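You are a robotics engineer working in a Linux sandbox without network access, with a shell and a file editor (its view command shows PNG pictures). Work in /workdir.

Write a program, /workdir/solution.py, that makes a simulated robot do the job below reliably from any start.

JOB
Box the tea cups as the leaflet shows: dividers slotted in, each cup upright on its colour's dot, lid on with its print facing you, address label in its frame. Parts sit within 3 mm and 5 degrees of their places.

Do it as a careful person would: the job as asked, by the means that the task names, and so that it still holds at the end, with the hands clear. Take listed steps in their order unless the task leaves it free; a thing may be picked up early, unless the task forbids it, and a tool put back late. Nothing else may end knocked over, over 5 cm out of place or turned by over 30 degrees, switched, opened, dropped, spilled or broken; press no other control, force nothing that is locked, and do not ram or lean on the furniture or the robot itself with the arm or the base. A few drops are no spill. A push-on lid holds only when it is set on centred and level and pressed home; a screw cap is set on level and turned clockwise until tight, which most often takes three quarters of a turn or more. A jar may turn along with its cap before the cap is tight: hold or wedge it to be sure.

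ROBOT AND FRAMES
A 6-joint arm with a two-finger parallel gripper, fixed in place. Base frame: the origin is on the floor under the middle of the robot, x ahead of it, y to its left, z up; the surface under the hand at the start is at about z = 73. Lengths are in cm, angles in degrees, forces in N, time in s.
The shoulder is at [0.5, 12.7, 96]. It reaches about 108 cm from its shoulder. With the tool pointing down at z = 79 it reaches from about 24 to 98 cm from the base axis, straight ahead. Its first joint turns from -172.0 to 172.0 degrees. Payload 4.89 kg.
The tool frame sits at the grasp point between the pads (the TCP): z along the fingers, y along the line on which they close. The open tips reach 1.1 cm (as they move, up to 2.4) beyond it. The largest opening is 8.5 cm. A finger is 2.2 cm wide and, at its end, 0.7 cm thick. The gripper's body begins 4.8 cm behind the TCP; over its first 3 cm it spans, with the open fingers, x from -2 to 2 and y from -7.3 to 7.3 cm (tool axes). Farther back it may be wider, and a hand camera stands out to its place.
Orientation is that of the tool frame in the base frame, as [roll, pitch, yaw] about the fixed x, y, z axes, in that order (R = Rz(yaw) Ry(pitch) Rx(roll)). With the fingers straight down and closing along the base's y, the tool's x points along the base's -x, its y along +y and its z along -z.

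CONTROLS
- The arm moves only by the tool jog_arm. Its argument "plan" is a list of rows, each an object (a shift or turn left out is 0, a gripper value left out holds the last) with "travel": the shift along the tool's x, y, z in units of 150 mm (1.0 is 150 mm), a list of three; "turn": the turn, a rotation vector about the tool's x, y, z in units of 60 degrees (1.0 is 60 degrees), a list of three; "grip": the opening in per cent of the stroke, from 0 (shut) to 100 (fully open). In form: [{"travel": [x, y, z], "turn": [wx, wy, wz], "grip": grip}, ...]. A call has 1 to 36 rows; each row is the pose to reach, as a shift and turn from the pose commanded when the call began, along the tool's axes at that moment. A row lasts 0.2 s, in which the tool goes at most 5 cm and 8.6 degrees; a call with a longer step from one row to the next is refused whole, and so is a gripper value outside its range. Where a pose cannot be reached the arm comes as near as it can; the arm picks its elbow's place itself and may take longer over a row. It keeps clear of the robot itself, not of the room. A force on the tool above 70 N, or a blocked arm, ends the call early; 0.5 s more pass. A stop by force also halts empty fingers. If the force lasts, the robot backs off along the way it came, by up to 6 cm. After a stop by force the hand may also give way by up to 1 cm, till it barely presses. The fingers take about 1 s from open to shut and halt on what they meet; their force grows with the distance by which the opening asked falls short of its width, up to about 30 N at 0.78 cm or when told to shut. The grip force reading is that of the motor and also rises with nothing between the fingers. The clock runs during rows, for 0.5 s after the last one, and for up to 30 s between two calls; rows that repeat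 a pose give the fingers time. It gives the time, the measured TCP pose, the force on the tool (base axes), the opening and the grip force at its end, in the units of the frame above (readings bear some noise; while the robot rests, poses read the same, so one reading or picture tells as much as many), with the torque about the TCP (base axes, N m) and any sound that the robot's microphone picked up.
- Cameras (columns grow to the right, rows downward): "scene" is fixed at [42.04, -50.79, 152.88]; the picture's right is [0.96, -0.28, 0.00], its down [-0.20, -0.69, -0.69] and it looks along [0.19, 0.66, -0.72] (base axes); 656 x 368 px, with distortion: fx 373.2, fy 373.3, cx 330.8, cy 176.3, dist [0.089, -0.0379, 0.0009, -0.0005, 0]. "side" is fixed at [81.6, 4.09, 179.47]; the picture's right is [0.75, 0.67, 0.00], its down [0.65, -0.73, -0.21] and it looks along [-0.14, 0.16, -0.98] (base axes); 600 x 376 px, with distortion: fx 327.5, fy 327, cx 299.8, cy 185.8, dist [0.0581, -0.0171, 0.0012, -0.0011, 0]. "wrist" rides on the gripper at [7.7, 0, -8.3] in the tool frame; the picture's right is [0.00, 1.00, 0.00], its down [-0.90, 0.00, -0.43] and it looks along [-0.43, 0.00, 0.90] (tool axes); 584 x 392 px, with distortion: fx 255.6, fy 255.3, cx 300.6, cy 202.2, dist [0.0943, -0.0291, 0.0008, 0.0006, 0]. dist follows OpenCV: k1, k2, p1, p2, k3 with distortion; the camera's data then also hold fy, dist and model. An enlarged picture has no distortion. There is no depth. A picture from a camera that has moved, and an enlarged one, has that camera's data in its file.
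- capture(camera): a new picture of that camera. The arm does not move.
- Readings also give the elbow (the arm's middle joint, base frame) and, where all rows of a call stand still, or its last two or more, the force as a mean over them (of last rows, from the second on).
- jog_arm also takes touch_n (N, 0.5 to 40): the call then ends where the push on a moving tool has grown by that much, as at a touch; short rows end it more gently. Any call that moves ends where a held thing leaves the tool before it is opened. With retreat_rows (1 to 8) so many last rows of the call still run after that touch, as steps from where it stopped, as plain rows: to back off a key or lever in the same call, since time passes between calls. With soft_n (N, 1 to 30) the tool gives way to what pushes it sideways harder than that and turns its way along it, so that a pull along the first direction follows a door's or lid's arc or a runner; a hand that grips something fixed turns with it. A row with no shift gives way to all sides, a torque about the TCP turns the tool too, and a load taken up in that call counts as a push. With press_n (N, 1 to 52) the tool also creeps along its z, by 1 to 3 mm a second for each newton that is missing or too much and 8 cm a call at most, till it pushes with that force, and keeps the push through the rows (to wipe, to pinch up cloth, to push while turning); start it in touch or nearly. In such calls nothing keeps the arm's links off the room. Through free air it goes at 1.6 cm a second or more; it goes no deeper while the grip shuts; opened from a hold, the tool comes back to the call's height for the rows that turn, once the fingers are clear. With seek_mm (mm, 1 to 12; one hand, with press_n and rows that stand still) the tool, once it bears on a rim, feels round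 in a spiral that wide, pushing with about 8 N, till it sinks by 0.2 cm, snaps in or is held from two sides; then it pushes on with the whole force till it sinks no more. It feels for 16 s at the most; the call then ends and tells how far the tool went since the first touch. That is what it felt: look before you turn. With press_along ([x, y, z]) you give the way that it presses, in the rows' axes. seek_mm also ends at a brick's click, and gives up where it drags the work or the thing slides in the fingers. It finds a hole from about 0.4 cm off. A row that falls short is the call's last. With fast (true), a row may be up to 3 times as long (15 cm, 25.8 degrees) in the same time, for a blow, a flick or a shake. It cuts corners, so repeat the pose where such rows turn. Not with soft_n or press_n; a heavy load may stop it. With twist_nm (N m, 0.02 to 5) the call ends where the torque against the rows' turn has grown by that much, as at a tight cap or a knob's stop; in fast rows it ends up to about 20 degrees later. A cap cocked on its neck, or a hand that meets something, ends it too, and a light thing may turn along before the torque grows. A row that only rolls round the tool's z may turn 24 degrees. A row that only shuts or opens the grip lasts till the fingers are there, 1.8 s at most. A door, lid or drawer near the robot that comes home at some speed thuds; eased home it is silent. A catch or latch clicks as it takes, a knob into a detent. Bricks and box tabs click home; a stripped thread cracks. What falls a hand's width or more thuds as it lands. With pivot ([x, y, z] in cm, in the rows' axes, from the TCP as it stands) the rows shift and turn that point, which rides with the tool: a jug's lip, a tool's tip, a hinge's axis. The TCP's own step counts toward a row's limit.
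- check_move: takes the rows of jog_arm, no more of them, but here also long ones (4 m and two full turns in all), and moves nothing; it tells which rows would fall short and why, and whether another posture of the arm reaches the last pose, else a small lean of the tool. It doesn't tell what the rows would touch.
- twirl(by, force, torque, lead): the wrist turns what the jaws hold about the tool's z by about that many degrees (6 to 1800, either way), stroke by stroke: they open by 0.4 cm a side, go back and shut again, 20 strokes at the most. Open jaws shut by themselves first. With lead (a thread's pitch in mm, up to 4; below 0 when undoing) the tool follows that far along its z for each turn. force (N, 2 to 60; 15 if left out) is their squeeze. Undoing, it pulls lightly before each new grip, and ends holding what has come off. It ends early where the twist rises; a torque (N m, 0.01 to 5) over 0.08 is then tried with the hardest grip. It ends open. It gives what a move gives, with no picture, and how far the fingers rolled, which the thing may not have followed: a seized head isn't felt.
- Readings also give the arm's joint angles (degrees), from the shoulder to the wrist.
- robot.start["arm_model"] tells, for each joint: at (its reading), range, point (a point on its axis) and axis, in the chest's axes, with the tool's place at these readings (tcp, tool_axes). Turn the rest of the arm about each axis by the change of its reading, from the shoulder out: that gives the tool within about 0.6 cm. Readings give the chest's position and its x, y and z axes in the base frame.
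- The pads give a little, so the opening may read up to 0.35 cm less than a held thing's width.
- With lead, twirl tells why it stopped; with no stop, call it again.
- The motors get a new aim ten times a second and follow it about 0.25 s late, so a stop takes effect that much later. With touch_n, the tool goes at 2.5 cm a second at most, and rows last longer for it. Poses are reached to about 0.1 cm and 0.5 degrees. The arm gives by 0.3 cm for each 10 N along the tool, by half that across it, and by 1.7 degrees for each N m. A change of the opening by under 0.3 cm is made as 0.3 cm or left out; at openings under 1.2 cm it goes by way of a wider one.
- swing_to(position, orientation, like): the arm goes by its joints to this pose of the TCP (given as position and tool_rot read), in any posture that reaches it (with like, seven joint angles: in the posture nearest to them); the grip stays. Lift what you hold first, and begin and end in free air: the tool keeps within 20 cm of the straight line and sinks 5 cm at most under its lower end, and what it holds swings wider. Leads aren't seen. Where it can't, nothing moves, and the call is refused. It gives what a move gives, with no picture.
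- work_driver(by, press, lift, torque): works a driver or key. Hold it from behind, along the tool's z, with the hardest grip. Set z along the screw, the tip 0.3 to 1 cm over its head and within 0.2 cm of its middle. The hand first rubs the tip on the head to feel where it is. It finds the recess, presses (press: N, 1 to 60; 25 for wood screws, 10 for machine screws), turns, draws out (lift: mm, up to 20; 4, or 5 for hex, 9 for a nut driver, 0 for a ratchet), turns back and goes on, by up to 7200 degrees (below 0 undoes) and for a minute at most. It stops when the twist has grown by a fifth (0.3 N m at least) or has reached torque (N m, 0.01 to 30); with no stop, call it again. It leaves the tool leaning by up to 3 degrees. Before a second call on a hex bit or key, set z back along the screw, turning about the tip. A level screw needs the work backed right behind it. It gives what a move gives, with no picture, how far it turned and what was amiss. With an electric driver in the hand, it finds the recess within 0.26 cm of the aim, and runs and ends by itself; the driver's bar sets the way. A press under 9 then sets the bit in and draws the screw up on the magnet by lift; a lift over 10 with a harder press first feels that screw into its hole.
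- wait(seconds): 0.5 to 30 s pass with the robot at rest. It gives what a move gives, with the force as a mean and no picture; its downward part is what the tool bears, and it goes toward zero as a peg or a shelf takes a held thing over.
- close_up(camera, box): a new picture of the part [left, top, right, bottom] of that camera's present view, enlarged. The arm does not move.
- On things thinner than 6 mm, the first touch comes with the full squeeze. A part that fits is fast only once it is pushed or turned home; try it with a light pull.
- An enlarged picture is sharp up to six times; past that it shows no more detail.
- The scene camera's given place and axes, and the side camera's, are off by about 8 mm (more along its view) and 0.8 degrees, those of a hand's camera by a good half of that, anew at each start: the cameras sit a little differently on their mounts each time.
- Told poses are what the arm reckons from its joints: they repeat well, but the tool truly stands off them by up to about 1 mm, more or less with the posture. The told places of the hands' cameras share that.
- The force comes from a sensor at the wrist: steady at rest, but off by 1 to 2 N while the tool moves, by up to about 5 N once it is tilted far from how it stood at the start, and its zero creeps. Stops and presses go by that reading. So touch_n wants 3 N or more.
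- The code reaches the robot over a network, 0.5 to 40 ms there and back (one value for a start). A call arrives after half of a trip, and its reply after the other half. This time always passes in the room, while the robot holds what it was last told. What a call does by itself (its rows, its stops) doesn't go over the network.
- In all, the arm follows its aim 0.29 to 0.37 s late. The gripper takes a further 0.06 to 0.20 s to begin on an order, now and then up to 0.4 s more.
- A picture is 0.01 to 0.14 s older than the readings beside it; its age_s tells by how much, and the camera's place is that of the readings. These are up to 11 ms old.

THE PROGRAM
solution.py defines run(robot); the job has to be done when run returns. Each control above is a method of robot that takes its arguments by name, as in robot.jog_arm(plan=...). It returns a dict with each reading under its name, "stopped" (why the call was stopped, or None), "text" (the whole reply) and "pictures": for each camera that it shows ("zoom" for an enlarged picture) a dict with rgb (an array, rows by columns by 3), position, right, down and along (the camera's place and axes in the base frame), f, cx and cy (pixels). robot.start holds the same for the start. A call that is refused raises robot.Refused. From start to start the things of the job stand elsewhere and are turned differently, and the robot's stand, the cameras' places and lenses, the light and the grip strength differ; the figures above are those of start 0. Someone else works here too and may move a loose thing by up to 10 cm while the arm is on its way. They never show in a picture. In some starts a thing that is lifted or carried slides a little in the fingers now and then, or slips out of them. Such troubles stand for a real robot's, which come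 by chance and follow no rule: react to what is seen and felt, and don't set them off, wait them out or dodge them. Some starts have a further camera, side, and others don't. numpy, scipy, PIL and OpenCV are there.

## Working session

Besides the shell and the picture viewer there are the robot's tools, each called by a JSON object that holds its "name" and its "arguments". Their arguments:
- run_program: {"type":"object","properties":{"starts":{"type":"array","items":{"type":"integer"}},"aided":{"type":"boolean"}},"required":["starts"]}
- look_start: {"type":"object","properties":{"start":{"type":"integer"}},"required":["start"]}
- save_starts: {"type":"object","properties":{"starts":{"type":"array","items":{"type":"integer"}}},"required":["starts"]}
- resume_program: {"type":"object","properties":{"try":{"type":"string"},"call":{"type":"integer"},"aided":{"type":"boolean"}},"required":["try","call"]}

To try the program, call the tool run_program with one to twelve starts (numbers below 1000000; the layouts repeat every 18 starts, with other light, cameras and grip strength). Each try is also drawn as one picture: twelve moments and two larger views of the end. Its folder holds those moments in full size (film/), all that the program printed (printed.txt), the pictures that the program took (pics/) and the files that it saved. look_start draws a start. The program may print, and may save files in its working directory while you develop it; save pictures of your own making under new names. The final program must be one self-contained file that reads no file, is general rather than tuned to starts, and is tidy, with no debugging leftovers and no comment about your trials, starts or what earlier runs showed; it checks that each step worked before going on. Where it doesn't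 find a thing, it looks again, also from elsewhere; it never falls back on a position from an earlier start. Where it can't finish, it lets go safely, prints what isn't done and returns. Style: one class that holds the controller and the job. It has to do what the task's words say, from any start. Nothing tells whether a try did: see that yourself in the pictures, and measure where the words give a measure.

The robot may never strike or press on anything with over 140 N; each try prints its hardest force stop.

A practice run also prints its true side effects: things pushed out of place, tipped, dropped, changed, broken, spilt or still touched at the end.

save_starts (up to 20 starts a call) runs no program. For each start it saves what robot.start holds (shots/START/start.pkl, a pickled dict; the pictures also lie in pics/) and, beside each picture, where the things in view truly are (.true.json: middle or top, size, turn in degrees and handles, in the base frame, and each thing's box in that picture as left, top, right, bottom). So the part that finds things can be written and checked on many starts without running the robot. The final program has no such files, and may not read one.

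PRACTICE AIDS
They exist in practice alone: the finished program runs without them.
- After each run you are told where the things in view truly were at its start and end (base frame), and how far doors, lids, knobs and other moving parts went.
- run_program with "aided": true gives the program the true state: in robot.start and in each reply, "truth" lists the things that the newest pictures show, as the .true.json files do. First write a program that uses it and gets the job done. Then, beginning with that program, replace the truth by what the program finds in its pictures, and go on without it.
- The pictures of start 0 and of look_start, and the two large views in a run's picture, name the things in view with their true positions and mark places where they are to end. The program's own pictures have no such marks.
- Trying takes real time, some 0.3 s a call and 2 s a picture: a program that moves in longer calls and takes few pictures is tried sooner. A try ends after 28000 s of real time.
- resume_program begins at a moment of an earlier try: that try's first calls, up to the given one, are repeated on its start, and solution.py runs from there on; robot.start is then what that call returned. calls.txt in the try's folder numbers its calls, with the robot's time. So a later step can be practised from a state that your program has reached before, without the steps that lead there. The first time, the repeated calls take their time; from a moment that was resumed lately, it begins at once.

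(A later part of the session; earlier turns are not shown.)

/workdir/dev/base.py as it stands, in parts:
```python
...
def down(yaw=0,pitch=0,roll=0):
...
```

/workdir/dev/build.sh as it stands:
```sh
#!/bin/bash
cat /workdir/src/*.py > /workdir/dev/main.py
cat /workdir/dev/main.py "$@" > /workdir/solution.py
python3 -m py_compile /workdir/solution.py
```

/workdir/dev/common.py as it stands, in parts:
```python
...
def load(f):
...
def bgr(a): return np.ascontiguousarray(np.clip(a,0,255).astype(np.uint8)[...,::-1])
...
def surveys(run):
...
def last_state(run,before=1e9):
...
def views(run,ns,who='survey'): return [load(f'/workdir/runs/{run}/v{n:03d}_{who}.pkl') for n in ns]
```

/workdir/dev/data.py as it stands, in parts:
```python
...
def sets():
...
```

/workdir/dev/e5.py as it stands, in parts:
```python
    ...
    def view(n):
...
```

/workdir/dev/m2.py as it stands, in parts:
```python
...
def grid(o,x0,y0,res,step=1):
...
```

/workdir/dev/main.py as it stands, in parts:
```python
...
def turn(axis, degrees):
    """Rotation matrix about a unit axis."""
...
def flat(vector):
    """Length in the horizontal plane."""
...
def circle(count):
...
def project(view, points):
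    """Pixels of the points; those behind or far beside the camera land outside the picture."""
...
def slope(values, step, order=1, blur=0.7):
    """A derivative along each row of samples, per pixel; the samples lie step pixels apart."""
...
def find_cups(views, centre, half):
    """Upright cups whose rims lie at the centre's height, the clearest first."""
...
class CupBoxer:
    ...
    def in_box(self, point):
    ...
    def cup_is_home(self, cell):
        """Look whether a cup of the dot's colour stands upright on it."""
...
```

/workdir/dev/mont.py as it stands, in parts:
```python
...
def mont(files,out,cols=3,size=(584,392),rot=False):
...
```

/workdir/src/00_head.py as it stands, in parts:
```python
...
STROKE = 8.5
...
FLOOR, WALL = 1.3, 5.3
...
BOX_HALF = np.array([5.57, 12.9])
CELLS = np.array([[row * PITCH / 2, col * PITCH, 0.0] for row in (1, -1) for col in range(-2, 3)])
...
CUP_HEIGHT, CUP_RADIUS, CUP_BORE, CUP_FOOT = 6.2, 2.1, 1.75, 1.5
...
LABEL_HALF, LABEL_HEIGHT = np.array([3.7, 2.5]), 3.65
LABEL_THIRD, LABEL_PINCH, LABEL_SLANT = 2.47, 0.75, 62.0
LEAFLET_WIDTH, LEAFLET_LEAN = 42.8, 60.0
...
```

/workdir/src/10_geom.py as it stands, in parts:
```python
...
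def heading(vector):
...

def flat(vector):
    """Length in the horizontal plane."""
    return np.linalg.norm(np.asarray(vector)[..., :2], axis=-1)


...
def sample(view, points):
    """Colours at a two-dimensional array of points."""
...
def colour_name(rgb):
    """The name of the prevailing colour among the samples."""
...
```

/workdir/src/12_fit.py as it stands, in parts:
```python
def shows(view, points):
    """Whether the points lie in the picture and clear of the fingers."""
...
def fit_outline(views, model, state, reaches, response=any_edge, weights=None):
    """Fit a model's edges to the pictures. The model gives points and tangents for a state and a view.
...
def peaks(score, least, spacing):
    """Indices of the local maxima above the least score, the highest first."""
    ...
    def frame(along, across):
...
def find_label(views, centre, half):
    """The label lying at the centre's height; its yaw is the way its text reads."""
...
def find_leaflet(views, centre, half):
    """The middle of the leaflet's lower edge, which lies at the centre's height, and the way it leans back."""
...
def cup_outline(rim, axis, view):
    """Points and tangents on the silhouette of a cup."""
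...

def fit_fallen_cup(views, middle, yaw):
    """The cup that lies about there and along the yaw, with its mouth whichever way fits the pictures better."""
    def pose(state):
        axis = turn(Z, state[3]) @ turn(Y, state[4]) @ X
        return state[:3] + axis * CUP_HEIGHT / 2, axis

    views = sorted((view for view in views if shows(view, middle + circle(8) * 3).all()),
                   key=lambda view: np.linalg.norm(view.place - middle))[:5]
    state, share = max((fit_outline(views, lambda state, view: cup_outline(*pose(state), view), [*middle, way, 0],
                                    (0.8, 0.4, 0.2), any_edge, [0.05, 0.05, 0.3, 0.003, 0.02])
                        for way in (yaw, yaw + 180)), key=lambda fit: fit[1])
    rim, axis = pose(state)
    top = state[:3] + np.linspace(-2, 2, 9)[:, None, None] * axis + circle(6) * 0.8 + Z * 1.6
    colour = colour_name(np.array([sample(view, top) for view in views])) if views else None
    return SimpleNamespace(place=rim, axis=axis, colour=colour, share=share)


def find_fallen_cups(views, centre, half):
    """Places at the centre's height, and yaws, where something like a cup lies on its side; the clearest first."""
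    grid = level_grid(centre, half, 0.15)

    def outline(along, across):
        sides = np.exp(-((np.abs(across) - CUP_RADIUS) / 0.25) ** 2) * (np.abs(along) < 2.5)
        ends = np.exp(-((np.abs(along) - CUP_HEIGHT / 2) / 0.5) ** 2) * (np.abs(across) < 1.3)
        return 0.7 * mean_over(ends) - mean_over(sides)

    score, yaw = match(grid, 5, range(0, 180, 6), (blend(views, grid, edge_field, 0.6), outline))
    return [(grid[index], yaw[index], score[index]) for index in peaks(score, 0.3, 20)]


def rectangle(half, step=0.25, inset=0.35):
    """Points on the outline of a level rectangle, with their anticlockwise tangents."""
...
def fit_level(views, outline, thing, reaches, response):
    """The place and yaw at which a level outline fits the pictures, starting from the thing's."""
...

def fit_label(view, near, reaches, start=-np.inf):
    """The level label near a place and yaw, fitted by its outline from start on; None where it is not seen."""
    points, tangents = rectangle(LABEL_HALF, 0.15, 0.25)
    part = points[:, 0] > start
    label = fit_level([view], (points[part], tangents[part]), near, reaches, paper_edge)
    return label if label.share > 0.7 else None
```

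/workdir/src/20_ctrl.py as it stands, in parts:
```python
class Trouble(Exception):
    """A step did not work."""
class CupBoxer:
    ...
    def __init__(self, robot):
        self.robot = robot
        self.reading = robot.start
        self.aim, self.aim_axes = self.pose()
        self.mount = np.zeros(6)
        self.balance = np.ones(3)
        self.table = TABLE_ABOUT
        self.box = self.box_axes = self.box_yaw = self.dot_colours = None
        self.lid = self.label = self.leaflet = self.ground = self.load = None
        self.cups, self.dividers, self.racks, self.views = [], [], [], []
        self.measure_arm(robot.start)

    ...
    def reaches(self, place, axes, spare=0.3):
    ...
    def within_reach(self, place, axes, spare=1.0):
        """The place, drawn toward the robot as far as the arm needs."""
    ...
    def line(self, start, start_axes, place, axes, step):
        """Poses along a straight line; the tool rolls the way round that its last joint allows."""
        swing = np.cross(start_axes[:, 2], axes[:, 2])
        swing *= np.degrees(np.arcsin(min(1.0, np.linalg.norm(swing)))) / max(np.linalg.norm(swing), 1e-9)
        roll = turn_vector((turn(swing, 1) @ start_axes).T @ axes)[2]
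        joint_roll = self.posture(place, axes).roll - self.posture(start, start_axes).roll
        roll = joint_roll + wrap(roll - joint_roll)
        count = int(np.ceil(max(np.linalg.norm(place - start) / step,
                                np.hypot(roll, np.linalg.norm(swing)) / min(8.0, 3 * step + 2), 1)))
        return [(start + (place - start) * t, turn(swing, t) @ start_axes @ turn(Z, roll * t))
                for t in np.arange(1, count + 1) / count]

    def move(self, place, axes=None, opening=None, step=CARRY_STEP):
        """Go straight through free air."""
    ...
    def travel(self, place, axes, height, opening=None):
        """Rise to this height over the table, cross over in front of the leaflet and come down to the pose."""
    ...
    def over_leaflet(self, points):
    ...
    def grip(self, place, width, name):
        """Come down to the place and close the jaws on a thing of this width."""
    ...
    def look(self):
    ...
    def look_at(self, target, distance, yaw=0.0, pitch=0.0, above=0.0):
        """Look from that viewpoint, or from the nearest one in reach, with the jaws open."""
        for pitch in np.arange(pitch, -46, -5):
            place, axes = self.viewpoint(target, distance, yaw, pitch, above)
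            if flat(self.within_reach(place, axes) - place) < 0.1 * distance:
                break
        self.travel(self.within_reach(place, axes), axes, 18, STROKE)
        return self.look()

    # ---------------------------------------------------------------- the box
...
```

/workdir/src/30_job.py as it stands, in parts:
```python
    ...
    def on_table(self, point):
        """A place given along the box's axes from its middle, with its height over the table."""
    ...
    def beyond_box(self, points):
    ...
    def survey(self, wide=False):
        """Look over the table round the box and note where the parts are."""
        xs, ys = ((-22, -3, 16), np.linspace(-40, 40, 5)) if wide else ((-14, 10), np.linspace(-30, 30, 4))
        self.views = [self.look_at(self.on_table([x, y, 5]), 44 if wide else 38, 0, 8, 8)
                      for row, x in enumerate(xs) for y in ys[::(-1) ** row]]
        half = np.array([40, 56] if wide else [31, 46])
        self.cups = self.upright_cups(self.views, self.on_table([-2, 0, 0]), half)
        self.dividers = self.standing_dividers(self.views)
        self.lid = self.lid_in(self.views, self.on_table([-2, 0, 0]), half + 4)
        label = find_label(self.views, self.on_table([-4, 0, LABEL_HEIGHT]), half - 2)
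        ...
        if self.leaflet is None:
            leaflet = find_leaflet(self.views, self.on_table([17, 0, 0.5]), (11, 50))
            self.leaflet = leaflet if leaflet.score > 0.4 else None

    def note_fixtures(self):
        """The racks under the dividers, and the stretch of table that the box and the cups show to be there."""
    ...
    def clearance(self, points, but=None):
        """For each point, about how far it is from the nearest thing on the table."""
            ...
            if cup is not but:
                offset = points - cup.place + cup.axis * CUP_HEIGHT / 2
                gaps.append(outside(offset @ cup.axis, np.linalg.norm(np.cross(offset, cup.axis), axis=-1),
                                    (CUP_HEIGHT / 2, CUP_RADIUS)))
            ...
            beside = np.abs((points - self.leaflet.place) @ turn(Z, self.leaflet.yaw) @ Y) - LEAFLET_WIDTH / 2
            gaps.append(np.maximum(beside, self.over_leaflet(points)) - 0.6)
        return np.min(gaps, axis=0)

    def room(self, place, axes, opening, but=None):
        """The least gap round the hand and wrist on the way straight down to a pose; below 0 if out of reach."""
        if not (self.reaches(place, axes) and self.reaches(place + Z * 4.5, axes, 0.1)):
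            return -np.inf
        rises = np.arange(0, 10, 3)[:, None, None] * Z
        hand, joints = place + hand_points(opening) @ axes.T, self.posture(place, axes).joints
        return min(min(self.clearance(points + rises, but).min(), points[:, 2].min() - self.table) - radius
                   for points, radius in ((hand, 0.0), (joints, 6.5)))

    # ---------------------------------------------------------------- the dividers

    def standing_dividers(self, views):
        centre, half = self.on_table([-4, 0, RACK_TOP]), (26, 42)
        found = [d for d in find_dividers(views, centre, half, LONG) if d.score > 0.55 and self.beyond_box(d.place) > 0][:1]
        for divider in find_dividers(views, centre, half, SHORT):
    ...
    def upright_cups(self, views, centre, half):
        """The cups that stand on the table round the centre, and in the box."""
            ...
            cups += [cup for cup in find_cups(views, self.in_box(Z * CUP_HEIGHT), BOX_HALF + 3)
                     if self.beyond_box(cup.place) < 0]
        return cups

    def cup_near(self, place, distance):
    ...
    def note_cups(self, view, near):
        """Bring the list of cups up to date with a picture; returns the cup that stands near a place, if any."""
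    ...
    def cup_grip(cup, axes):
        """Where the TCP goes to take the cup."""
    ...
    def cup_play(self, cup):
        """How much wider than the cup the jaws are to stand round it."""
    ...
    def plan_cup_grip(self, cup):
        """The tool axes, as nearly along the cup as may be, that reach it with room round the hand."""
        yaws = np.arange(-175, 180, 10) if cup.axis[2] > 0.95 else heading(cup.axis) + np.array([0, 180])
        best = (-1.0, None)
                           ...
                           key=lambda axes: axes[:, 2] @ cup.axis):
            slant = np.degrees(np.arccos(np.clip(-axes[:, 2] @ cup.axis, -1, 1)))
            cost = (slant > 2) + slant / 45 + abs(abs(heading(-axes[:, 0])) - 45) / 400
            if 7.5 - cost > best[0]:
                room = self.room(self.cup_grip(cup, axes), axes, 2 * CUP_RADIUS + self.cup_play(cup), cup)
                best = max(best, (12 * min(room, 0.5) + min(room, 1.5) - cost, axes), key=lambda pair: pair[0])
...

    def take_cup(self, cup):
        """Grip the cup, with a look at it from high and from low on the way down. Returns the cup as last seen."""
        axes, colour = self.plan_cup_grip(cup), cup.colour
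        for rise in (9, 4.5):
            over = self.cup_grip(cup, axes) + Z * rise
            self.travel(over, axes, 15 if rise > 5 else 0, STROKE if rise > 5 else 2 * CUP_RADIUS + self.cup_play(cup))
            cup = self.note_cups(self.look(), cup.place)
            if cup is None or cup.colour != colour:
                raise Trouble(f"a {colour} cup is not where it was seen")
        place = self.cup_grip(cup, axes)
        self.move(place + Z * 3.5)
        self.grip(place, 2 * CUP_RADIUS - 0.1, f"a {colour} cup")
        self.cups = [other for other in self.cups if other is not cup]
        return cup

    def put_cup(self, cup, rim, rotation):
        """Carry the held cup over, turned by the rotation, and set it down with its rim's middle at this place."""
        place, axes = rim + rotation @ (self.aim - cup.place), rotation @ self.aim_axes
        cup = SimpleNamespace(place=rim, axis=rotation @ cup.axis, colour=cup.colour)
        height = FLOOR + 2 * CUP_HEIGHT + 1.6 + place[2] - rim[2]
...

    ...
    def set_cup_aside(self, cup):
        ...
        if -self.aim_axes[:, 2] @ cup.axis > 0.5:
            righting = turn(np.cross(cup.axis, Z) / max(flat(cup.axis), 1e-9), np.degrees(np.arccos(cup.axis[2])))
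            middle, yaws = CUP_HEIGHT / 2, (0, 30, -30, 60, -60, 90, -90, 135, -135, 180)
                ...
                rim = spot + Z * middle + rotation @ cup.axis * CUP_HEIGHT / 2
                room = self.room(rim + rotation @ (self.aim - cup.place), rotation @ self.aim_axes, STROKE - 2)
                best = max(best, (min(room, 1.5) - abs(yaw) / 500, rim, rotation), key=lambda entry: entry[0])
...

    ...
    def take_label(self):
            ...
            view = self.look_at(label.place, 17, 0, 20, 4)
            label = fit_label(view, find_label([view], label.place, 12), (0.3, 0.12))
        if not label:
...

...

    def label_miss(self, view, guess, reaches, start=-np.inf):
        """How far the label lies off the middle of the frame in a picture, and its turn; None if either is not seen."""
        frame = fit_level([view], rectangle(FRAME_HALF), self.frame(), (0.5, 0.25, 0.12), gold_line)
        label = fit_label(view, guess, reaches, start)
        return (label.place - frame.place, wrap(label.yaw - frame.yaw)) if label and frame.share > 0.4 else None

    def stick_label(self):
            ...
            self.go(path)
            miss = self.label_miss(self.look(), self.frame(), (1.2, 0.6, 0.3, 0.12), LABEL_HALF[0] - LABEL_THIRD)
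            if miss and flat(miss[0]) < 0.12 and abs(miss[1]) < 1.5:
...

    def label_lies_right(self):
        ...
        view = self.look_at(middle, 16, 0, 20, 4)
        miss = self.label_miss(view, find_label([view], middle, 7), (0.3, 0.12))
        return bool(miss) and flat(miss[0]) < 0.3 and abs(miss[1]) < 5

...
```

View /workdir/v/m.png

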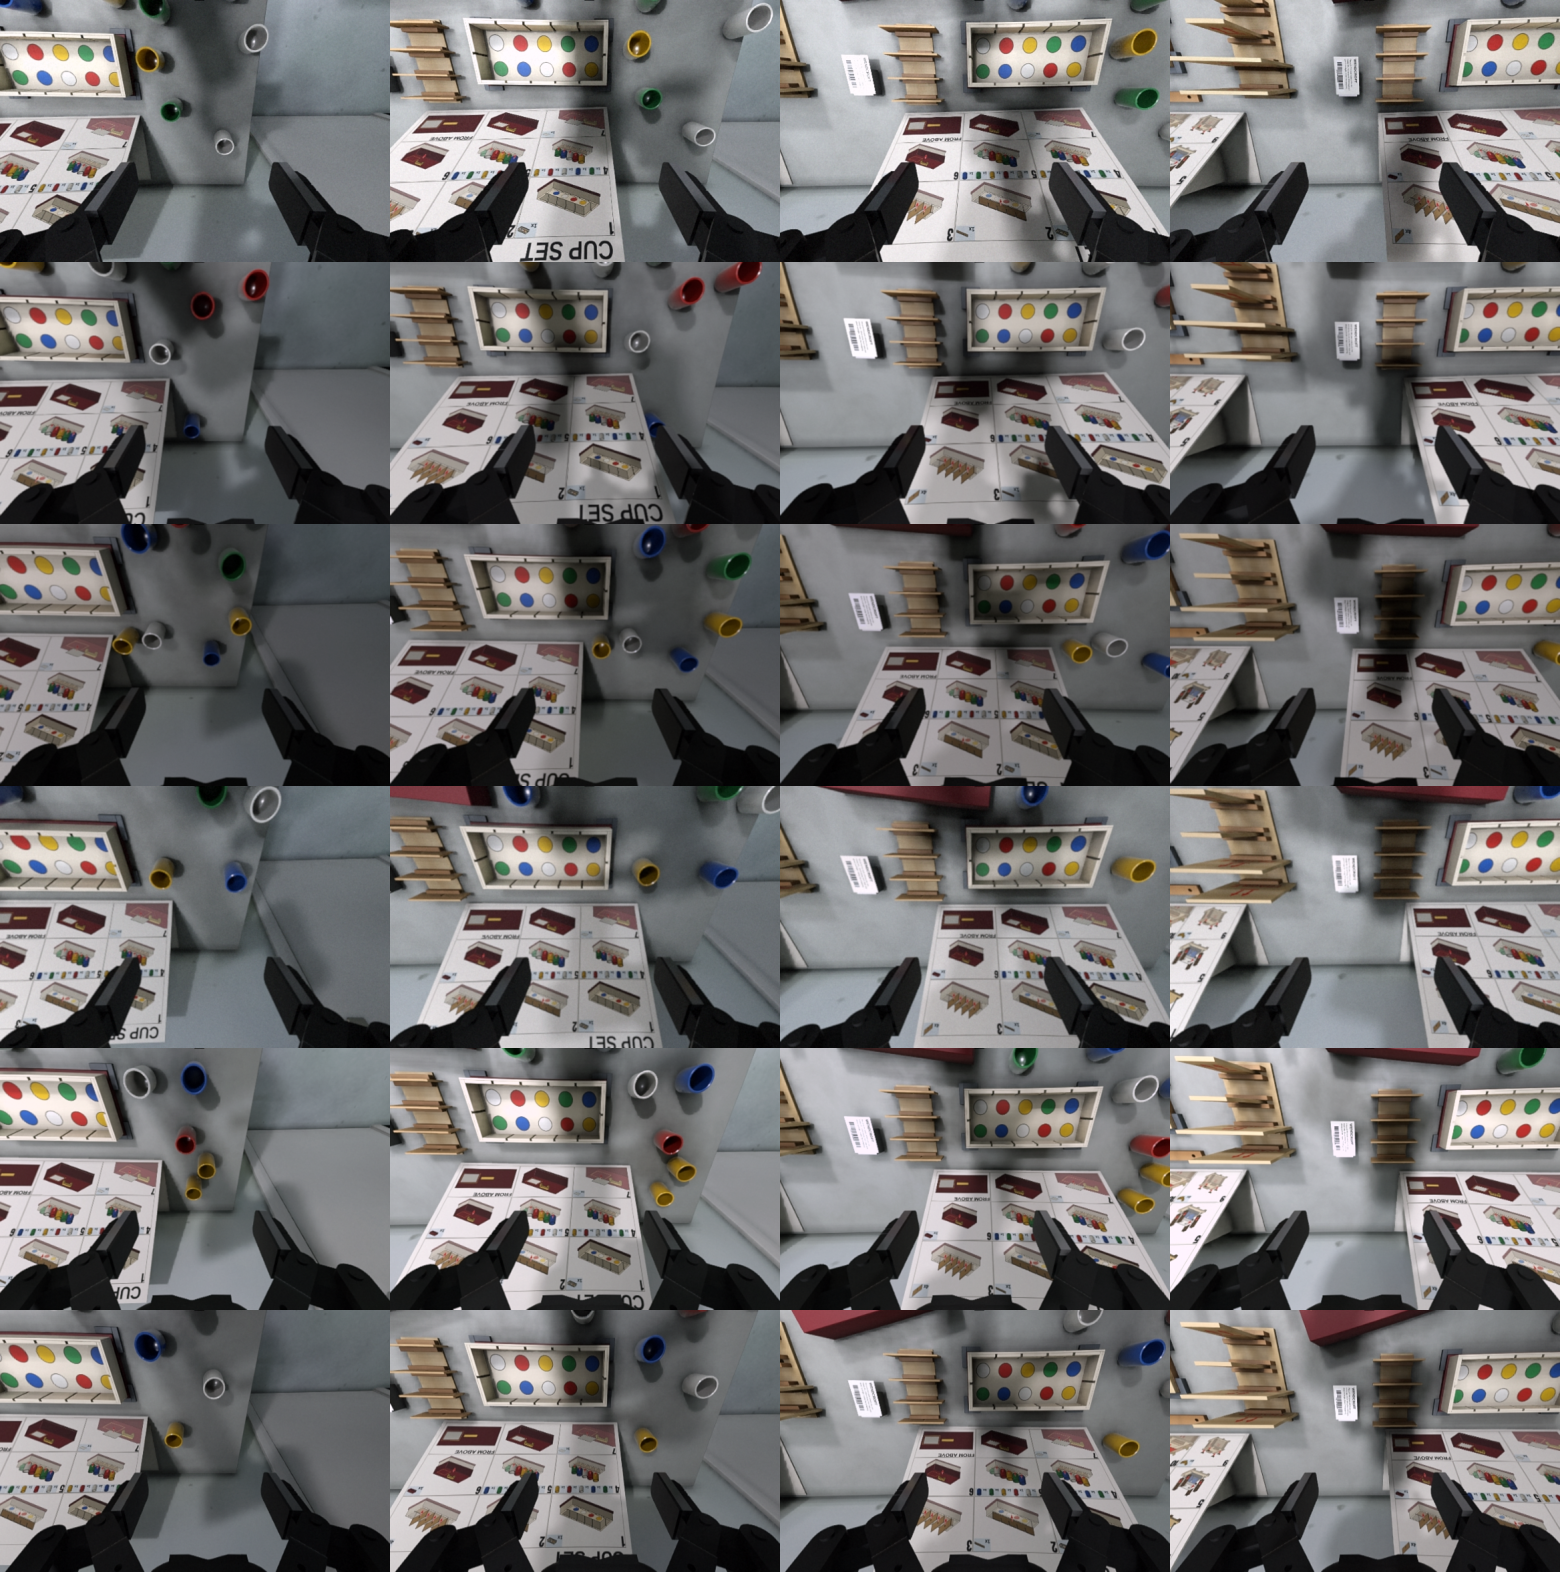

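```bash
cd /workdir && python3 - <<'E'
p='src/12_fit.py'; s=open(p).read()
s=s.replace('''def fit_label(view, near, reaches, start=-np.inf):
    """The level label near a place and yaw, fitted by its outline from start on; None where it is not seen."""
    points, tangents = rectangle(LABEL_HALF, 0.15, 0.25)
    part = points[:, 0] > start
    label = fit_level([view], (points[part], tangents[part]), near, reaches, paper_edge)
''','''def fit_label(view, near, thirds=(-1, 0, 1)):
    """The level label near a place and yaw, fitted by the outline of these thirds; None where it is not seen."""
    points, tangents = rectangle(LABEL_HALF, 0.15, 0.25)
    part = np.isin(np.round(points[:, 0] / LABEL_THIRD), thirds)
    label = fit_level([view], (points[part], tangents[part]), near, (1.0, 0.6, 0.3, 0.12), paper_edge)
''')
open(p,'w').write(s)
p='src/30_job.py'; s=open(p).read()
s=s.replace("label = fit_label(view, find_label([view], label.place, 12), (0.3, 0.12))","label = fit_label(view, find_label([view], label.place, 12), (-1, 0))")
s=s.replace("def label_miss(self, view, guess, reaches, start=-np.inf):","def label_miss(self, view, guess, thirds):")
s=s.replace("label = fit_label(view, guess, reaches, start)","label = fit_label(view, guess, thirds)")
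s=s.replace("self.frame(), (1.2, 0.6, 0.3, 0.12), LABEL_HALF[0] - LABEL_THIRD)","self.frame(), (1,))")
s=s.replace("find_label([view], middle, 7), (0.3, 0.12))","find_label([view], middle, 7), (-1, 0, 1))")
open(p,'w').write(s)
E
dev/build.sh; cd dev; cat > t9.py <<'E'
from common import *
import data
ims=[]
def draw(j,V,lf):
    v=min(V,key=lambda v:flat(v.place-lf.place-Y*20+X*12)); im=bgr(v.rgb)
    up, side, _ = (turn(Z, lf.yaw) @ turn(Y, -LEAFLET_LEAN)).T
    c=np.array([lf.place+side*s*LEAFLET_WIDTH/2+up*u for s,u in ((-1,31),(-1,0),(1,0),(1,31))])
    pts=np.concatenate([np.linspace(a,b,30) for a,b in zip(c,c[1:])])
    for p in project(v,pts): cv2.circle(im,tuple(int(x) for x in p),2,(0,0,255),-1)
    ims.append(im)
for run in sorted(glob.glob('../runs/01[78]_*')):
    run=run.split('/')[-1]; j=last_state(run); V=views(run,surveys(run)[0])
    lf=find_leaflet(V, j.on_table([17, 0, 0.5]), (11, 50)); print(run,(lf.place-j.box).round(1),lf.yaw,round(lf.score,2))
    if '018' in run or '8' in run[-1]: draw(j,V,lf)
for f in ('019_start10/v373_take_label','021_start10/v373_take_label'):
    v=load(f'../runs/{f}.pkl'); g=find_label([v],np.array([86,-18,76.67]),12); print(g, fit_label(v,g,(-1,0)))
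for i,j,V,T in data.sets():
    W=[v for k,v in V.items()]
    print(i,list(V)[:30] if i==0 else '',end=' ')
    lf=find_leaflet(W, j.on_table([17, 0, 0.5]), (11, 50)); print((lf.place-j.box).round(1),lf.yaw,round(lf.score,2))
mont(ims,'../v/m.png',4,(390,262))
E
python3 t9.py
```

```text
017_start0 [11.2 -7.4 -0.8] 2.0 0.87
017_start12 [11.2  0.3 -0.8] 1.0 0.69
017_start5 [11.7 -0.7 -0.8] 0.0 0.82
017_start8 [11.5 -1.8 -0.8] 1.0 0.74
018_start0 [11.2 -7.6 -0.8] 2.0 0.88
018_start10 [ 12.5 -13.6  -0.8] 0.0 0.92
018_start12 [11.2  0.1 -0.8] 0.0 0.83
018_start15 [12.5 -0.8 -0.8] 0.0 0.83
018_start4 [10.7 -4.9 -0.8] 0.0 0.85
018_start5 [11.7 -0.6 -0.8] 0.0 0.83
namespace(place=array([ 86.15, -18.15,  76.67]), yaw=np.float64(0.0), score=np.float64(1.197113037109375)) namespace(place=array([ 86.02540946, -18.20235273,  76.67      ]), yaw=np.float64(-0.09777476060674475), share=np.float64(1.0))
namespace(place=array([ 86.15, -18.15,  76.67]), yaw=np.float64(0.0), score=np.float64(1.264685869216919)) namespace(place=array([ 86.02204113, -18.1940203 ,  76.67      ]), yaw=np.float64(-0.032883463724011824), share=np.float64(1.0))
0 ['long', 'long2', 'lid', 'short', 'label', 'leaf', 's1', 's2', 's3'] [11.2 -7.4 -0.8] 2.0 0.83
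10  [ 12.5 -13.7  -0.8] 0.0 0.9
5  [11.6 -0.9 -0.8] 1.0 0.8
12  [11.2  0.1 -0.8] 0.0 0.73
13  [12.5  0.7 -0.8] 1.0 0.79
15  [12.5 -0.9 -0.8] 0.0 0.75
17  [12.5 -6.1 -0.8] 0.0 0.77
2  [12.  -0.1 -0.8] -1.0 0.79
4  [10.7 -4.9 -0.8] 0.0 0.73
8  [11.7 -1.7 -0.8] 1.0 0.73
```

View /workdir/v/m.png

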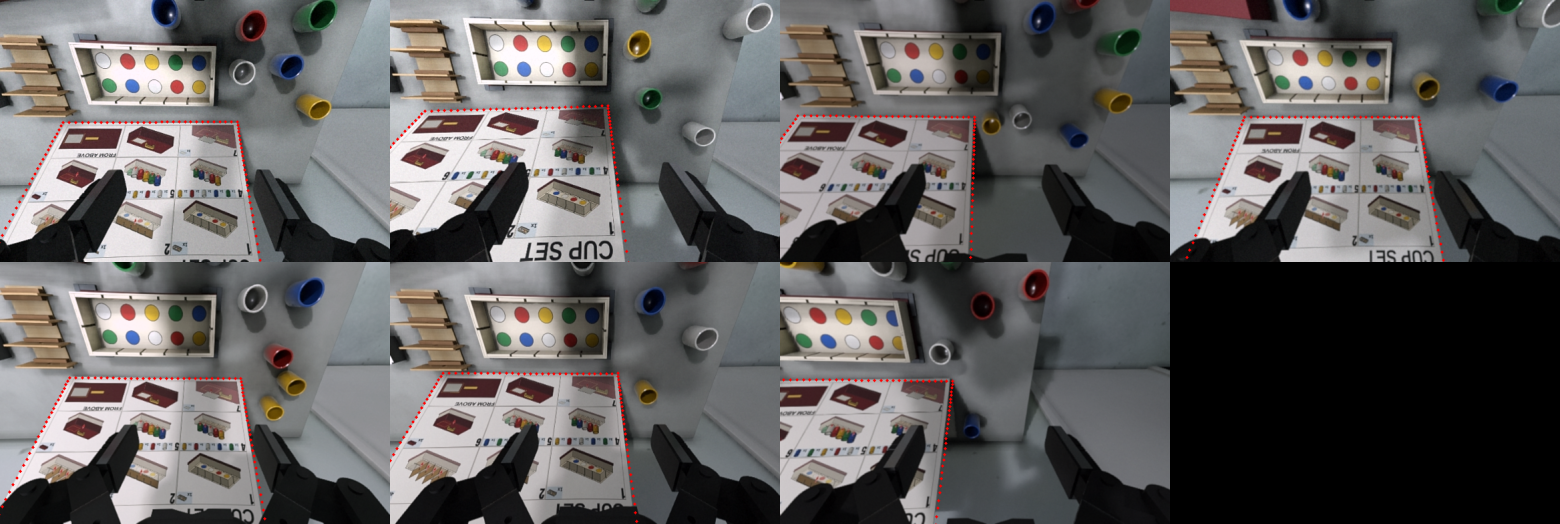

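```bash
cd /workdir && python3 - <<'E'
p='src/12_fit.py'; s=open(p).read()
old=s[s.index('def fit_fallen_cup'):s.index('def find_fallen_cups')]
s=s.replace(old,'''def cup_middle(cup):
    return cup.place - cup.axis * CUP_HEIGHT / 2


def fit_fallen_cup(views, middle, yaw):
    """The cup that lies about there, with its mouth whichever way along the yaw fits better; None if none does."""
    def pose(state):
        axis = turn(Z, state[3]) @ turn(Y, state[4]) @ X
        return state[:3] + axis * CUP_HEIGHT / 2, axis

    views = sorted((view for view in views if shows(view, middle + circle(8) * 3).all()),
                   key=lambda view: np.linalg.norm(view.place - middle))[:5]
    state, share = max((fit_outline(views, lambda state, view: cup_outline(*pose(state), view), [*middle, way, 0],
                                    (0.8, 0.4, 0.2), any_edge, [0.05, 0.05, 0.3, 0.003, 0.02])
                        for way in (yaw, yaw + 180)), key=lambda fit: fit[1])
    if share < 0.5:
        return None
    rim, axis = pose(state)
    top = state[:3] + np.linspace(-2, 2, 9)[:, None, None] * axis + circle(6) * 0.8 + Z * 1.6
    return SimpleNamespace(place=rim, axis=axis, colour=colour_name(np.array([sample(view, top) for view in views])),
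                           share=share)


''')
s=s.replace("return [(grid[index], yaw[index], score[index]) for index in peaks(score, 0.3, 20)]","return [(grid[index], yaw[index], score[index]) for index in peaks(score, 0.6, 20)]")
open(p,'w').write(s)

p='src/20_ctrl.py'; s=open(p).read()
s=s.replace('''        swing *= np.degrees(np.arcsin(min(1.0, np.linalg.norm(swing)))) / max(np.linalg.norm(swing), 1e-9)
''','''        swing *= angle_between(start_axes[:, 2], axes[:, 2]) / max(np.linalg.norm(swing), 1e-9)
''')
s=s.replace('''        """Look from that viewpoint, or from the nearest one in reach, with the jaws open."""''','''        """Look from that viewpoint, or from the nearest one that is in reach and clear, with the jaws open."""''')
s=s.replace('''        self.travel(self.within_reach(place, axes), axes, 18, STROKE)
        return self.look()
''','''        place = self.within_reach(place, axes)
        while self.leaflet and self.room(place, axes, STROKE) < 1.5:
            place = self.within_reach(place + Z - X / 2, axes)
        self.travel(place, axes, 18, STROKE)
        return self.look()
''')
open(p,'w').write(s)

p='src/10_geom.py'; s=open(p).read()
s=s.replace('''def flat(vector):''','''def angle_between(first, second):
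    return np.degrees(np.arctan2(np.linalg.norm(np.cross(first, second)), first @ second))


def flat(vector):''')
open(p,'w').write(s)

p='src/30_job.py'; s=open(p).read()
s=s.replace('''        self.views = [self.look_at(self.on_table([x, y, 5]), 44 if wide else 38, 0, 8, 8)
                      for row, x in enumerate(xs) for y in ys[::(-1) ** row]]
''','''        views = [self.look_at(self.on_table([x, y, 5]), 44 if wide else 38, 0, 8, 8)
                 for row, x in enumerate(xs) for y in ys[::(-1) ** row]]
''').replace('self.views','views')
s=s.replace('''            self.leaflet = leaflet if leaflet.score > 0.4 else None
''','''            self.leaflet = leaflet if leaflet.score > 0.4 else None
        self.note_fallen_cups(views, self.on_table([-2, 0, CUP_RADIUS]), half)
''')
s=s.replace('''                offset = points - cup.place + cup.axis * CUP_HEIGHT / 2
''','''                offset = points - cup_middle(cup)
''')
s=s.replace('''        """The least gap round the hand and wrist on the way straight down to a pose; below 0 if out of reach."""
        if not (self.reaches(place, axes) and self.reaches(place + Z * 4.5, axes, 0.1)):
            return -np.inf
''','''        """The least gap round the hand and wrist on the way straight down to a pose."""
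''')
s=s.replace('''                   for points, radius in ((hand, 0.0), (joints, 6.5)))
''','''                   for points, radius in ((hand, 0.0), (joints, 6.5)))

    def room_to_work(self, place, axes, opening, but=None):
        """The same gap, if the arm reaches the pose and can lift from it."""
        reached = self.reaches(place, axes) and self.reaches(place + Z * 4.5, axes, 0.1)
        return self.room(place, axes, opening, but) if reached else -np.inf
''')
s=s.replace("room = self.room(self.cup_grip","room = self.room_to_work(self.cup_grip").replace("room = self.room(rim + rotation","room = self.room_to_work(rim + rotation")
s=s.replace("gaps.append(np.maximum(beside, self.over_leaflet(points)) - 0.6)","gaps.append(np.maximum(beside, self.over_leaflet(points)) - 0.4)")
s=s.replace('''                     if self.beyond_box(cup.place) < 0]
        return cups
''','''                     if self.beyond_box(cup.place) < 0 and cup.share > 0.6]
        return cups

    def note_fallen_cups(self, views, centre, half):
        """While cups are missing from the list, add those that lie on their sides at the centre's height."""
        if len(self.cups) < len(CELLS):
            for place, yaw, _ in find_fallen_cups(views, centre, half):
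                if len(self.cups) < len(CELLS) and self.clearance(place - Z * 0.5) > 1.2:
                    self.cups += filter(None, [fit_fallen_cup(views, place, yaw)])

    def measure_fallen_cup(self, cup):
        """The lying cup, seen closely from three sides."""
        middle = cup_middle(cup)
        views = [self.look_at(middle, 24, yaw, 10, 10) for yaw in (-50, 0, 50)]
        self.cups = [other for other in self.cups if other is not cup]
        seen = fit_fallen_cup(views, middle, heading(cup.axis))
        if not seen or seen.colour != cup.colour:
            raise Trouble(f"a fallen {cup.colour} cup is not where it was seen")
        self.cups.append(seen)
        return seen
''')
s=s.replace("yaws = np.arange(-175, 180, 10) if cup.axis[2] > 0.95","yaws = np.arange(-175, 180, 5) if cup.axis[2] > 0.95")
s=s.replace("slant = np.degrees(np.arccos(np.clip(-axes[:, 2] @ cup.axis, -1, 1)))","slant = angle_between(-axes[:, 2], cup.axis)")
s=s.replace("np.degrees(np.arccos(cup.axis[2])))","angle_between(cup.axis, Z))")
old=s[s.index('    def take_cup'):s.index('    def put_cup')]
s=s.replace(old,'''    def take_cup(self, cup):
        """Grip the cup, with a look at it from high and from low on the way down. Returns the cup as last seen."""
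        standing, colour = cup.axis[2] > 0.95, cup.colour
        if not standing:
            cup = self.measure_fallen_cup(cup)
        axes = self.plan_cup_grip(cup)
        for rise, height, opening in ((9, 15, STROKE), (4.5, 0, 2 * CUP_RADIUS + self.cup_play(cup))):
            self.travel(self.cup_grip(cup, axes) + Z * rise, axes, height, opening)
            if standing:
                cup = self.note_cups(self.look(), cup.place)
            if cup is None or cup.colour != colour:
                raise Trouble(f"a {colour} cup is not where it was seen")
        place = self.cup_grip(cup, axes)
        self.move(place + Z * 3.5)
        self.grip(place, 2 * CUP_RADIUS - 0.1, f"a {colour} cup")
        self.cups = [other for other in self.cups if other is not cup]
        return cup

''')
open(p,'w').write(s)
p='src/20_ctrl.py'; s=open(p).read()
s=s.replace("self.cups, self.dividers, self.racks, self.views = [], [], [], []","self.cups, self.dividers, self.racks = [], [], []")
open(p,'w').write(s)
E
dev/build.sh; cd dev; cat > t9.py <<'E'
from common import *
import time
for run in ('018_start0','018_start12','018_start4','017_start8','018_start5','018_start10','018_start15'):
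    for ns in surveys(run)[:7]:
        wide=len(ns)>8; V=views(run,ns); j=last_state(run)
        j.leaflet=find_leaflet(views(run,surveys(run)[0]), j.on_table([17, 0, 0.5]), (11, 50))
        half=np.array([40, 56] if wide else [31, 46])
        j.cups=j.upright_cups(V,j.on_table([-2,0,0]),half); n=len(j.cups)
        print(run,ns[0],wide,n,'box shares',[round(c.share,2) for c in j.cups if j.beyond_box(c.place)<0],end=' ')
        j.note_fallen_cups(V,j.on_table([-2,0,CUP_RADIUS]),half)
        print([(c.colour,cup_middle(c).round(1).tolist(),c.axis.round(2).tolist(),round(c.share,2)) for c in j.cups[n:]])
        for rise in (WALL,FLOOR+CUP_HEIGHT):
            C=[c for c in find_fallen_cups(V,j.on_table([0,0,CUP_RADIUS+rise]),BOX_HALF+5) if j.clearance(c[0]-Z*.5)>1.2]
            F=[(round(s,2),fit_fallen_cup(V,p,y)) for p,y,s in C]
            if F: print('     rise',rise,[(s,c and round(c.share,2)) for s,c in F])
E
python3 t9.py 2>&1 | sed 's/np.float64//g'
```

```text
018_start0 22 False 10 box shares [] []
     rise 5.3 [((0.65), None), ((0.64), None), ((0.63), None)]
     rise 7.5 [((0.65), None), ((0.63), None), ((0.61), None), ((0.6), None)]
018_start0 194 False 10 box shares [(0.83), (0.91)] []
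     rise 5.3 [((0.74), None), ((0.73), None), ((0.73), None), ((0.68), None), ((0.66), None), ((0.64), None), ((0.64), None), ((0.63), None), ((0.61), None), ((0.6), None)]
     rise 7.5 [((0.71), None), ((0.69), None), ((0.66), None), ((0.65), None), ((0.65), None), ((0.65), None), ((0.64), None), ((0.64), None), ((0.62), None)]
018_start0 244 False 10 box shares [(0.91), (0.9), (0.97), (0.93)] []
     rise 5.3 [((0.72), None), ((0.69), None), ((0.67), None), ((0.65), None), ((0.63), None), ((0.62), None), ((0.61), None)]
     rise 7.5 [((0.69), None), ((0.69), None), ((0.69), None), ((0.68), None), ((0.67), None), ((0.62), None), ((0.62), None), ((0.62), None), ((0.61), None), ((0.6), None)]
018_start0 286 False 9 box shares [(0.9), (0.89), (0.86), (0.95), (0.93)] [('white', [90.9, 40.3, 75.1], [0.49, -0.87, -0.09], (0.72))]
     rise 5.3 [((0.77), None), ((0.68), None), ((0.68), None), ((0.64), None), ((0.63), None), ((0.62), None)]
     rise 7.5 [((0.72), None), ((0.7), None), ((0.68), None), ((0.67), None), ((0.66), None), ((0.63), None), ((0.62), None), ((0.61), None), ((0.61), None)]
018_start0 306 True 9 box shares [(0.9), (0.87), (0.85), (0.88), (0.88)] [('white', [90.9, 40.3, 75.1], [0.48, -0.88, -0.08], (0.86))]
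     rise 5.3 [((0.67), None)]
     rise 7.5 [((0.87), None), ((0.85), None), ((0.77), None), ((0.63), None)]
018_start0 340 False 9 box shares [(0.89), (0.91), (0.83), (0.96), (0.9)] [('white', [90.9, 40.3, 75.2], [0.49, -0.87, -0.1], (0.73))]
     rise 5.3 [((0.78), None), ((0.7), None), ((0.68), None), ((0.64), None), ((0.63), None), ((0.62), None)]
     rise 7.5 [((0.68), None), ((0.67), None), ((0.66), None), ((0.66), None), ((0.65), None), ((0.63), None), ((0.62), None), ((0.6), None)]
018_start0 360 True 9 box shares [(0.88), (0.89), (0.84), (0.91), (0.89)] [('white', [90.9, 40.3, 75.1], [0.47, -0.88, -0.08], (0.84))]
     rise 5.3 [((0.67), None)]
     rise 7.5 [((0.91), None), ((0.85), None), ((0.77), (0.5)), ((0.64), None)]
018_start12 22 False 10 box shares [] []
     rise 7.5 [((0.61), None)]
018_start12 188 False 9 box shares [(0.83), (0.66), (0.74), (0.7)] [('yellow', [68.8, 52.6, 74.8], [0.92, -0.39, -0.09], (0.63))]
     rise 5.3 [((0.79), None), ((0.78), None), ((0.78), None), ((0.76), None), ((0.74), None), ((0.69), None), ((0.68), None)]
     rise 7.5 [((0.75), None), ((0.72), None), ((0.71), None), ((0.69), None), ((0.63), None), ((0.62), None), ((0.61), None), ((0.61), None)]
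018_start12 248 False 9 box shares [(0.83), (0.69), (0.76), (0.78), (0.64)] [('yellow', [68.8, 52.6, 75.0], [0.92, -0.39, -0.05], (0.73))]
     rise 5.3 [((0.86), None), ((0.8), None), ((0.78), None), ((0.77), (0.5)), ((0.7), None), ((0.69), None), ((0.67), None)]
     rise 7.5 [((0.72), None), ((0.71), None), ((0.7), None), ((0.68), None), ((0.64), None), ((0.63), None), ((0.61), None), ((0.6), None)]
018_start12 283 True 7 box shares [(0.7), (0.72), (0.6)] [('yellow', [68.9, 52.6, 74.9], [0.9, -0.43, -0.03], (0.64)), ('white', [80.8, -31.8, 74.5], [0.06, 0.99, 0.14], (0.51))]
     rise 5.3 [((0.75), None), ((0.69), None), ((0.68), None), ((0.68), None), ((0.68), None), ((0.64), None), ((0.64), None), ((0.63), None), ((0.63), None), ((0.62), None)]
     rise 7.5 [((0.73), None), ((0.69), None), ((0.64), None), ((0.63), None), ((0.61), None)]
018_start12 333 False 9 box shares [(0.78), (0.73), (0.64), (0.7), (0.6)] [('yellow', [68.8, 52.6, 74.8], [0.92, -0.39, -0.1], (0.66))]
     rise 5.3 [((0.83), None), ((0.81), None), ((0.81), None), ((0.75), None), ((0.69), None), ((0.68), None), ((0.67), None)]
     rise 7.5 [((0.72), None), ((0.71), None), ((0.68), None), ((0.68), None), ((0.66), None), ((0.63), None), ((0.62), None), ((0.61), None)]
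018_start12 368 True 6 box shares [(0.67), (0.71)] [('yellow', [68.9, 52.6, 74.9], [0.91, -0.42, -0.04], (0.62)), ('yellow', [68.5, -24.9, 74.5], [0.03, -1.0, 0.05], (0.56)), ('white', [80.8, -30.4, 74.3], [0.03, 0.95, -0.31], (0.52))]
     rise 5.3 [((0.76), None), ((0.75), None), ((0.7), None), ((0.69), None), ((0.68), None), ((0.67), None), ((0.65), None), ((0.64), None), ((0.64), None), ((0.6), None)]
     rise 7.5 [((0.73), None), ((0.7), None), ((0.65), None), ((0.64), None), ((0.62), None)]
018_start4 22 False 10 box shares [] []
     rise 7.5 [((0.61), None)]
018_start4 113 False 10 box shares [] []
     rise 5.3 [((0.85), None), ((0.79), None), ((0.74), None), ((0.7), None), ((0.66), None), ((0.65), None), ((0.63), None), ((0.62), None)]
     rise 7.5 [((0.97), None), ((0.91), None), ((0.85), None), ((0.84), None), ((0.82), None), ((0.77), None), ((0.73), None), ((0.71), None), ((0.71), None), ((0.68), None), ((0.65), None)]
018_start4 290 False 9 box shares [(0.96), (0.75), (0.89), (0.95), (0.94), (0.9), (0.97), (0.84)] [('green', [59.9, 42.1, 75.0], [-0.65, -0.76, -0.01], (0.62))]
     rise 5.3 [((0.87), None), ((0.73), None)]
     rise 7.5 [((0.7), None), ((0.69), None), ((0.69), None), ((0.69), None), ((0.69), None), ((0.68), None), ((0.66), None), ((0.65), None), ((0.65), None), ((0.62), None), ((0.6), None)]
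018_start4 310 True 9 box shares [(0.98), (0.87), (0.97), (0.98), (0.9), (0.93), (0.91), (0.93)] [('green', [59.8, 42.1, 74.9], [-0.65, -0.76, -0.07], (0.71))]
     rise 5.3 [((0.67), None), ((0.64), None)]
     rise 7.5 [((0.65), None), ((0.64), None), ((0.63), None), ((0.62), None), ((0.61), None)]
018_start4 344 False 9 box shares [(0.98), (0.86), (0.93), (0.98), (0.96), (0.96), (0.99), (0.83)] [('green', [59.9, 42.1, 75.1], [-0.63, -0.78, 0.0], (0.61))]
     rise 5.3 [((0.86), None), ((0.71), None)]
     rise 7.5 [((0.73), None), ((0.7), None), ((0.7), None), ((0.7), None), ((0.69), None), ((0.67), None), ((0.67), None), ((0.65), None), ((0.6), None)]
018_start4 364 True 9 box shares [(0.97), (0.84), (0.97), (0.94), (0.9), (0.89), (0.92), (0.89)] [('green', [59.8, 42.1, 74.9], [-0.66, -0.75, -0.07], (0.66))]
     rise 5.3 [((0.67), None), ((0.64), None)]
     rise 7.5 [((0.66), None), ((0.65), None), ((0.64), None), ((0.61), None)]
017_start8 18 False 10 box shares [] []
017_start8 97 False 10 box shares [] []
Traceback (most recent call last):
  File "/workdir/dev/t9.py", line 13, in <module>
    C=[c for c in find_fallen_cups(V,j.on_table([0,0,CUP_RADIUS+rise]),BOX_HALF+5) if j.clearance(c[0]-Z*.5)>1.2]
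                                                                                      ~~~~~~~~~~~^^^^^^^^^^^
  File "/workdir/dev/main.py", line 984, in clearance
    blocks = [(self.on_table([0, 0, WALL]), self.box_yaw, BOX_HALF + 0.8)] + self.racks
                                                                             ^^^^^^^^^^
AttributeError: 'CupBoxer' object has no attribute 'racks'
```

```bash
cd /workdir/dev; cat > t9.py <<'E'
from common import *
import main
def lin(rgb,step,_):
    v=rgb.max(-1); return 2*slope(v,step)/(v.max(1,keepdims=True)+12)
old=main.rising_edge
for run in ('018_start0','018_start12','018_start4','018_start5','018_start10','018_start15'):
    j=last_state(run)
    sets_=[('S',views(run,ns)) for ns in surveys(run)[:5]]+[('H',[load(f)]) for f in sorted(glob.glob(f'../runs/{run}/v*cup_is_home.pkl'))]
    for name,r in (('log',old),('lin',lin)):
        main.rising_edge=r; T={'S':[],'H':[]}; F={'S':[],'H':[]}; out=[]
        for k,V in sets_:
            for c in find_cups(V,j.in_box(Z*CUP_HEIGHT),BOX_HALF+3):
                if j.beyond_box(c.place)<0:
                    d=flat(j.in_box(CELLS)-c.place).min(); (T if d<0.35 else F)[k].append((round(c.share,2),round(float(c.score),2)))
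            if k=='S': out+=[c.share for c in find_cups(V,j.on_table([-2,0,CUP_HEIGHT]),(31,46)) if j.beyond_box(c.place)>0]
        print(run,name,'true S',len(T['S']),sorted(T['S'])[:3],'true H',len(T['H']),sorted(T['H'])[:3],'false',F,'table',len(out),np.sort(out)[:3].round(2))
E
python3 t9.py 2>&1 | sed 's/np.float64//g'
```

```text
018_start0 log true S 16 [((0.83), 0.83), ((0.85), 0.8), ((0.86), 0.84)] true H 16 [((0.85), 0.77), ((0.9), 0.71), ((0.92), 0.79)] false {'S': [], 'H': [((0.4), 0.62), ((0.38), 0.58)]} table 32 [0.86 0.88 0.89]
018_start0 lin true S 16 [((0.81), 0.83), ((0.82), 0.84), ((0.85), 0.78)] true H 16 [((0.71), 0.77), ((0.81), 0.79), ((0.83), 0.66)] false {'S': [], 'H': [((0.4), 0.62), ((0.4), 0.58)]} table 32 [0.81 0.84 0.85]
018_start12 log true S 19 [((0.54), 0.77), ((0.54), 0.78), ((0.6), 0.76)] true H 14 [((0.88), 0.78), ((0.94), 0.79), ((0.96), 0.79)] false {'S': [], 'H': []} table 27 [0.54 0.67 0.67]
018_start12 lin true S 19 [((0.77), 0.78), ((0.8), 0.77), ((0.84), 0.76)] true H 15 [((0.31), 0.57), ((0.88), 0.78), ((0.9), 0.79)] false {'S': [], 'H': []} table 27 [0.88 0.89 0.9 ]
018_start4 log true S 24 [((0.75), 0.87), ((0.83), 0.79), ((0.84), 0.79)] true H 35 [((0.71), 0.81), ((0.79), 0.81), ((0.79), 0.85)] false {'S': [], 'H': []} table 23 [0.85 0.9  0.9 ]
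018_start4 lin true S 24 [((0.87), 0.87), ((0.89), 0.85), ((0.89), 0.86)] true H 35 [((0.3), 0.6), ((0.6), 0.81), ((0.67), 0.81)] false {'S': [], 'H': []} table 23 [0.81 0.85 0.86]
018_start5 log true S 27 [((0.58), 0.77), ((0.6), 0.78), ((0.61), 0.74)] true H 36 [((0.62), 0.66), ((0.79), 0.83), ((0.85), 0.9)] false {'S': [], 'H': [((0.35), 0.63)]} table 23 [0.48 0.49 0.52]
018_start5 lin true S 27 [((0.81), 0.74), ((0.82), 0.82), ((0.84), 0.77)] true H 36 [((0.6), 0.66), ((0.85), 0.72), ((0.85), 0.78)] false {'S': [], 'H': []} table 23 [0.58 0.6  0.68]
018_start10 log true S 3 [((0.61), 0.82), ((0.7), 0.8), ((0.74), 0.86)] true H 33 [((0.77), 0.85), ((0.79), 0.74), ((0.83), 0.75)] false {'S': [], 'H': []} table 17 [0.63 0.71 0.73]
018_start10 lin true S 3 [((0.83), 0.82), ((0.87), 0.8), ((0.88), 0.86)] true H 33 [((0.62), 0.85), ((0.67), 0.78), ((0.67), 0.83)] false {'S': [], 'H': []} table 17 [0.84 0.84 0.86]
018_start15 log true S 21 [((0.75), 0.75), ((0.8), 0.87), ((0.81), 0.79)] true H 30 [((0.79), 0.83), ((0.88), 0.77), ((0.9), 0.72)] false {'S': [], 'H': []} table 29 [0.82 0.84 0.86]
018_start15 lin true S 21 [((0.91), 0.79), ((0.91), 0.83), ((0.92), 0.75)] true H 31 [((0.4), 0.65), ((0.71), 0.82), ((0.73), 0.81)] false {'S': [], 'H': []} table 29 [0.92 0.92 0.92]
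```

```bash
cd /workdir/dev; sed -i 's/v=rgb.max(-1); return 2\*slope(v,step)\/(v.max(1,keepdims=True)+12)/return slope(np.sqrt(rgb.max(-1)),step)\/4/; s/(("log",old),/(/; s/((.log.,old),(.lin.,lin))/(("sqrt",lin),)/' t9.py; python3 t9.py 2>&1 | sed 's/np.float64//g; s/((/(/g'
```

```text
018_start0 sqrt true S 16 [(0.85), 0.83), (0.86), 0.84), (0.88), 0.83)] true H 16 [(0.79), 0.77), (0.88), 0.79), (0.92), 0.71)] false {'S': [], 'H': [(0.4), 0.62), (0.38), 0.58)]} table 32 [0.88 0.88 0.89]
018_start12 sqrt true S 19 [(0.66), 0.78), (0.71), 0.77), (0.74), 0.83)] true H 14 [(0.88), 0.78), (0.94), 0.79), (0.96), 0.79)] false {'S': [], 'H': []} table 27 [0.66 0.78 0.81]
018_start4 sqrt true S 24 [(0.85), 0.87), (0.9), 0.79), (0.9), 0.86)] true H 34 [(0.69), 0.81), (0.75), 0.85), (0.79), 0.81)] false {'S': [], 'H': []} table 23 [0.9  0.92 0.93]
018_start5 sqrt true S 27 [(0.72), 0.77), (0.73), 0.74), (0.75), 0.86)] true H 36 [(0.6), 0.66), (0.85), 0.79), (0.88), 0.76)] false {'S': [], 'H': []} table 23 [0.54 0.54 0.57]
018_start10 sqrt true S 3 [(0.69), 0.82), (0.76), 0.8), (0.84), 0.86)] true H 34 [(0.33), 0.62), (0.79), 0.74), (0.79), 0.85)] false {'S': [], 'H': []} table 17 [0.79 0.8  0.82]
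018_start15 sqrt true S 21 [(0.85), 0.87), (0.86), 0.75), (0.89), 0.8)] true H 31 [(0.79), 0.83), (0.88), 0.77), (0.88), 0.81)] false {'S': [], 'H': []} table 29 [0.85 0.92 0.92]
```

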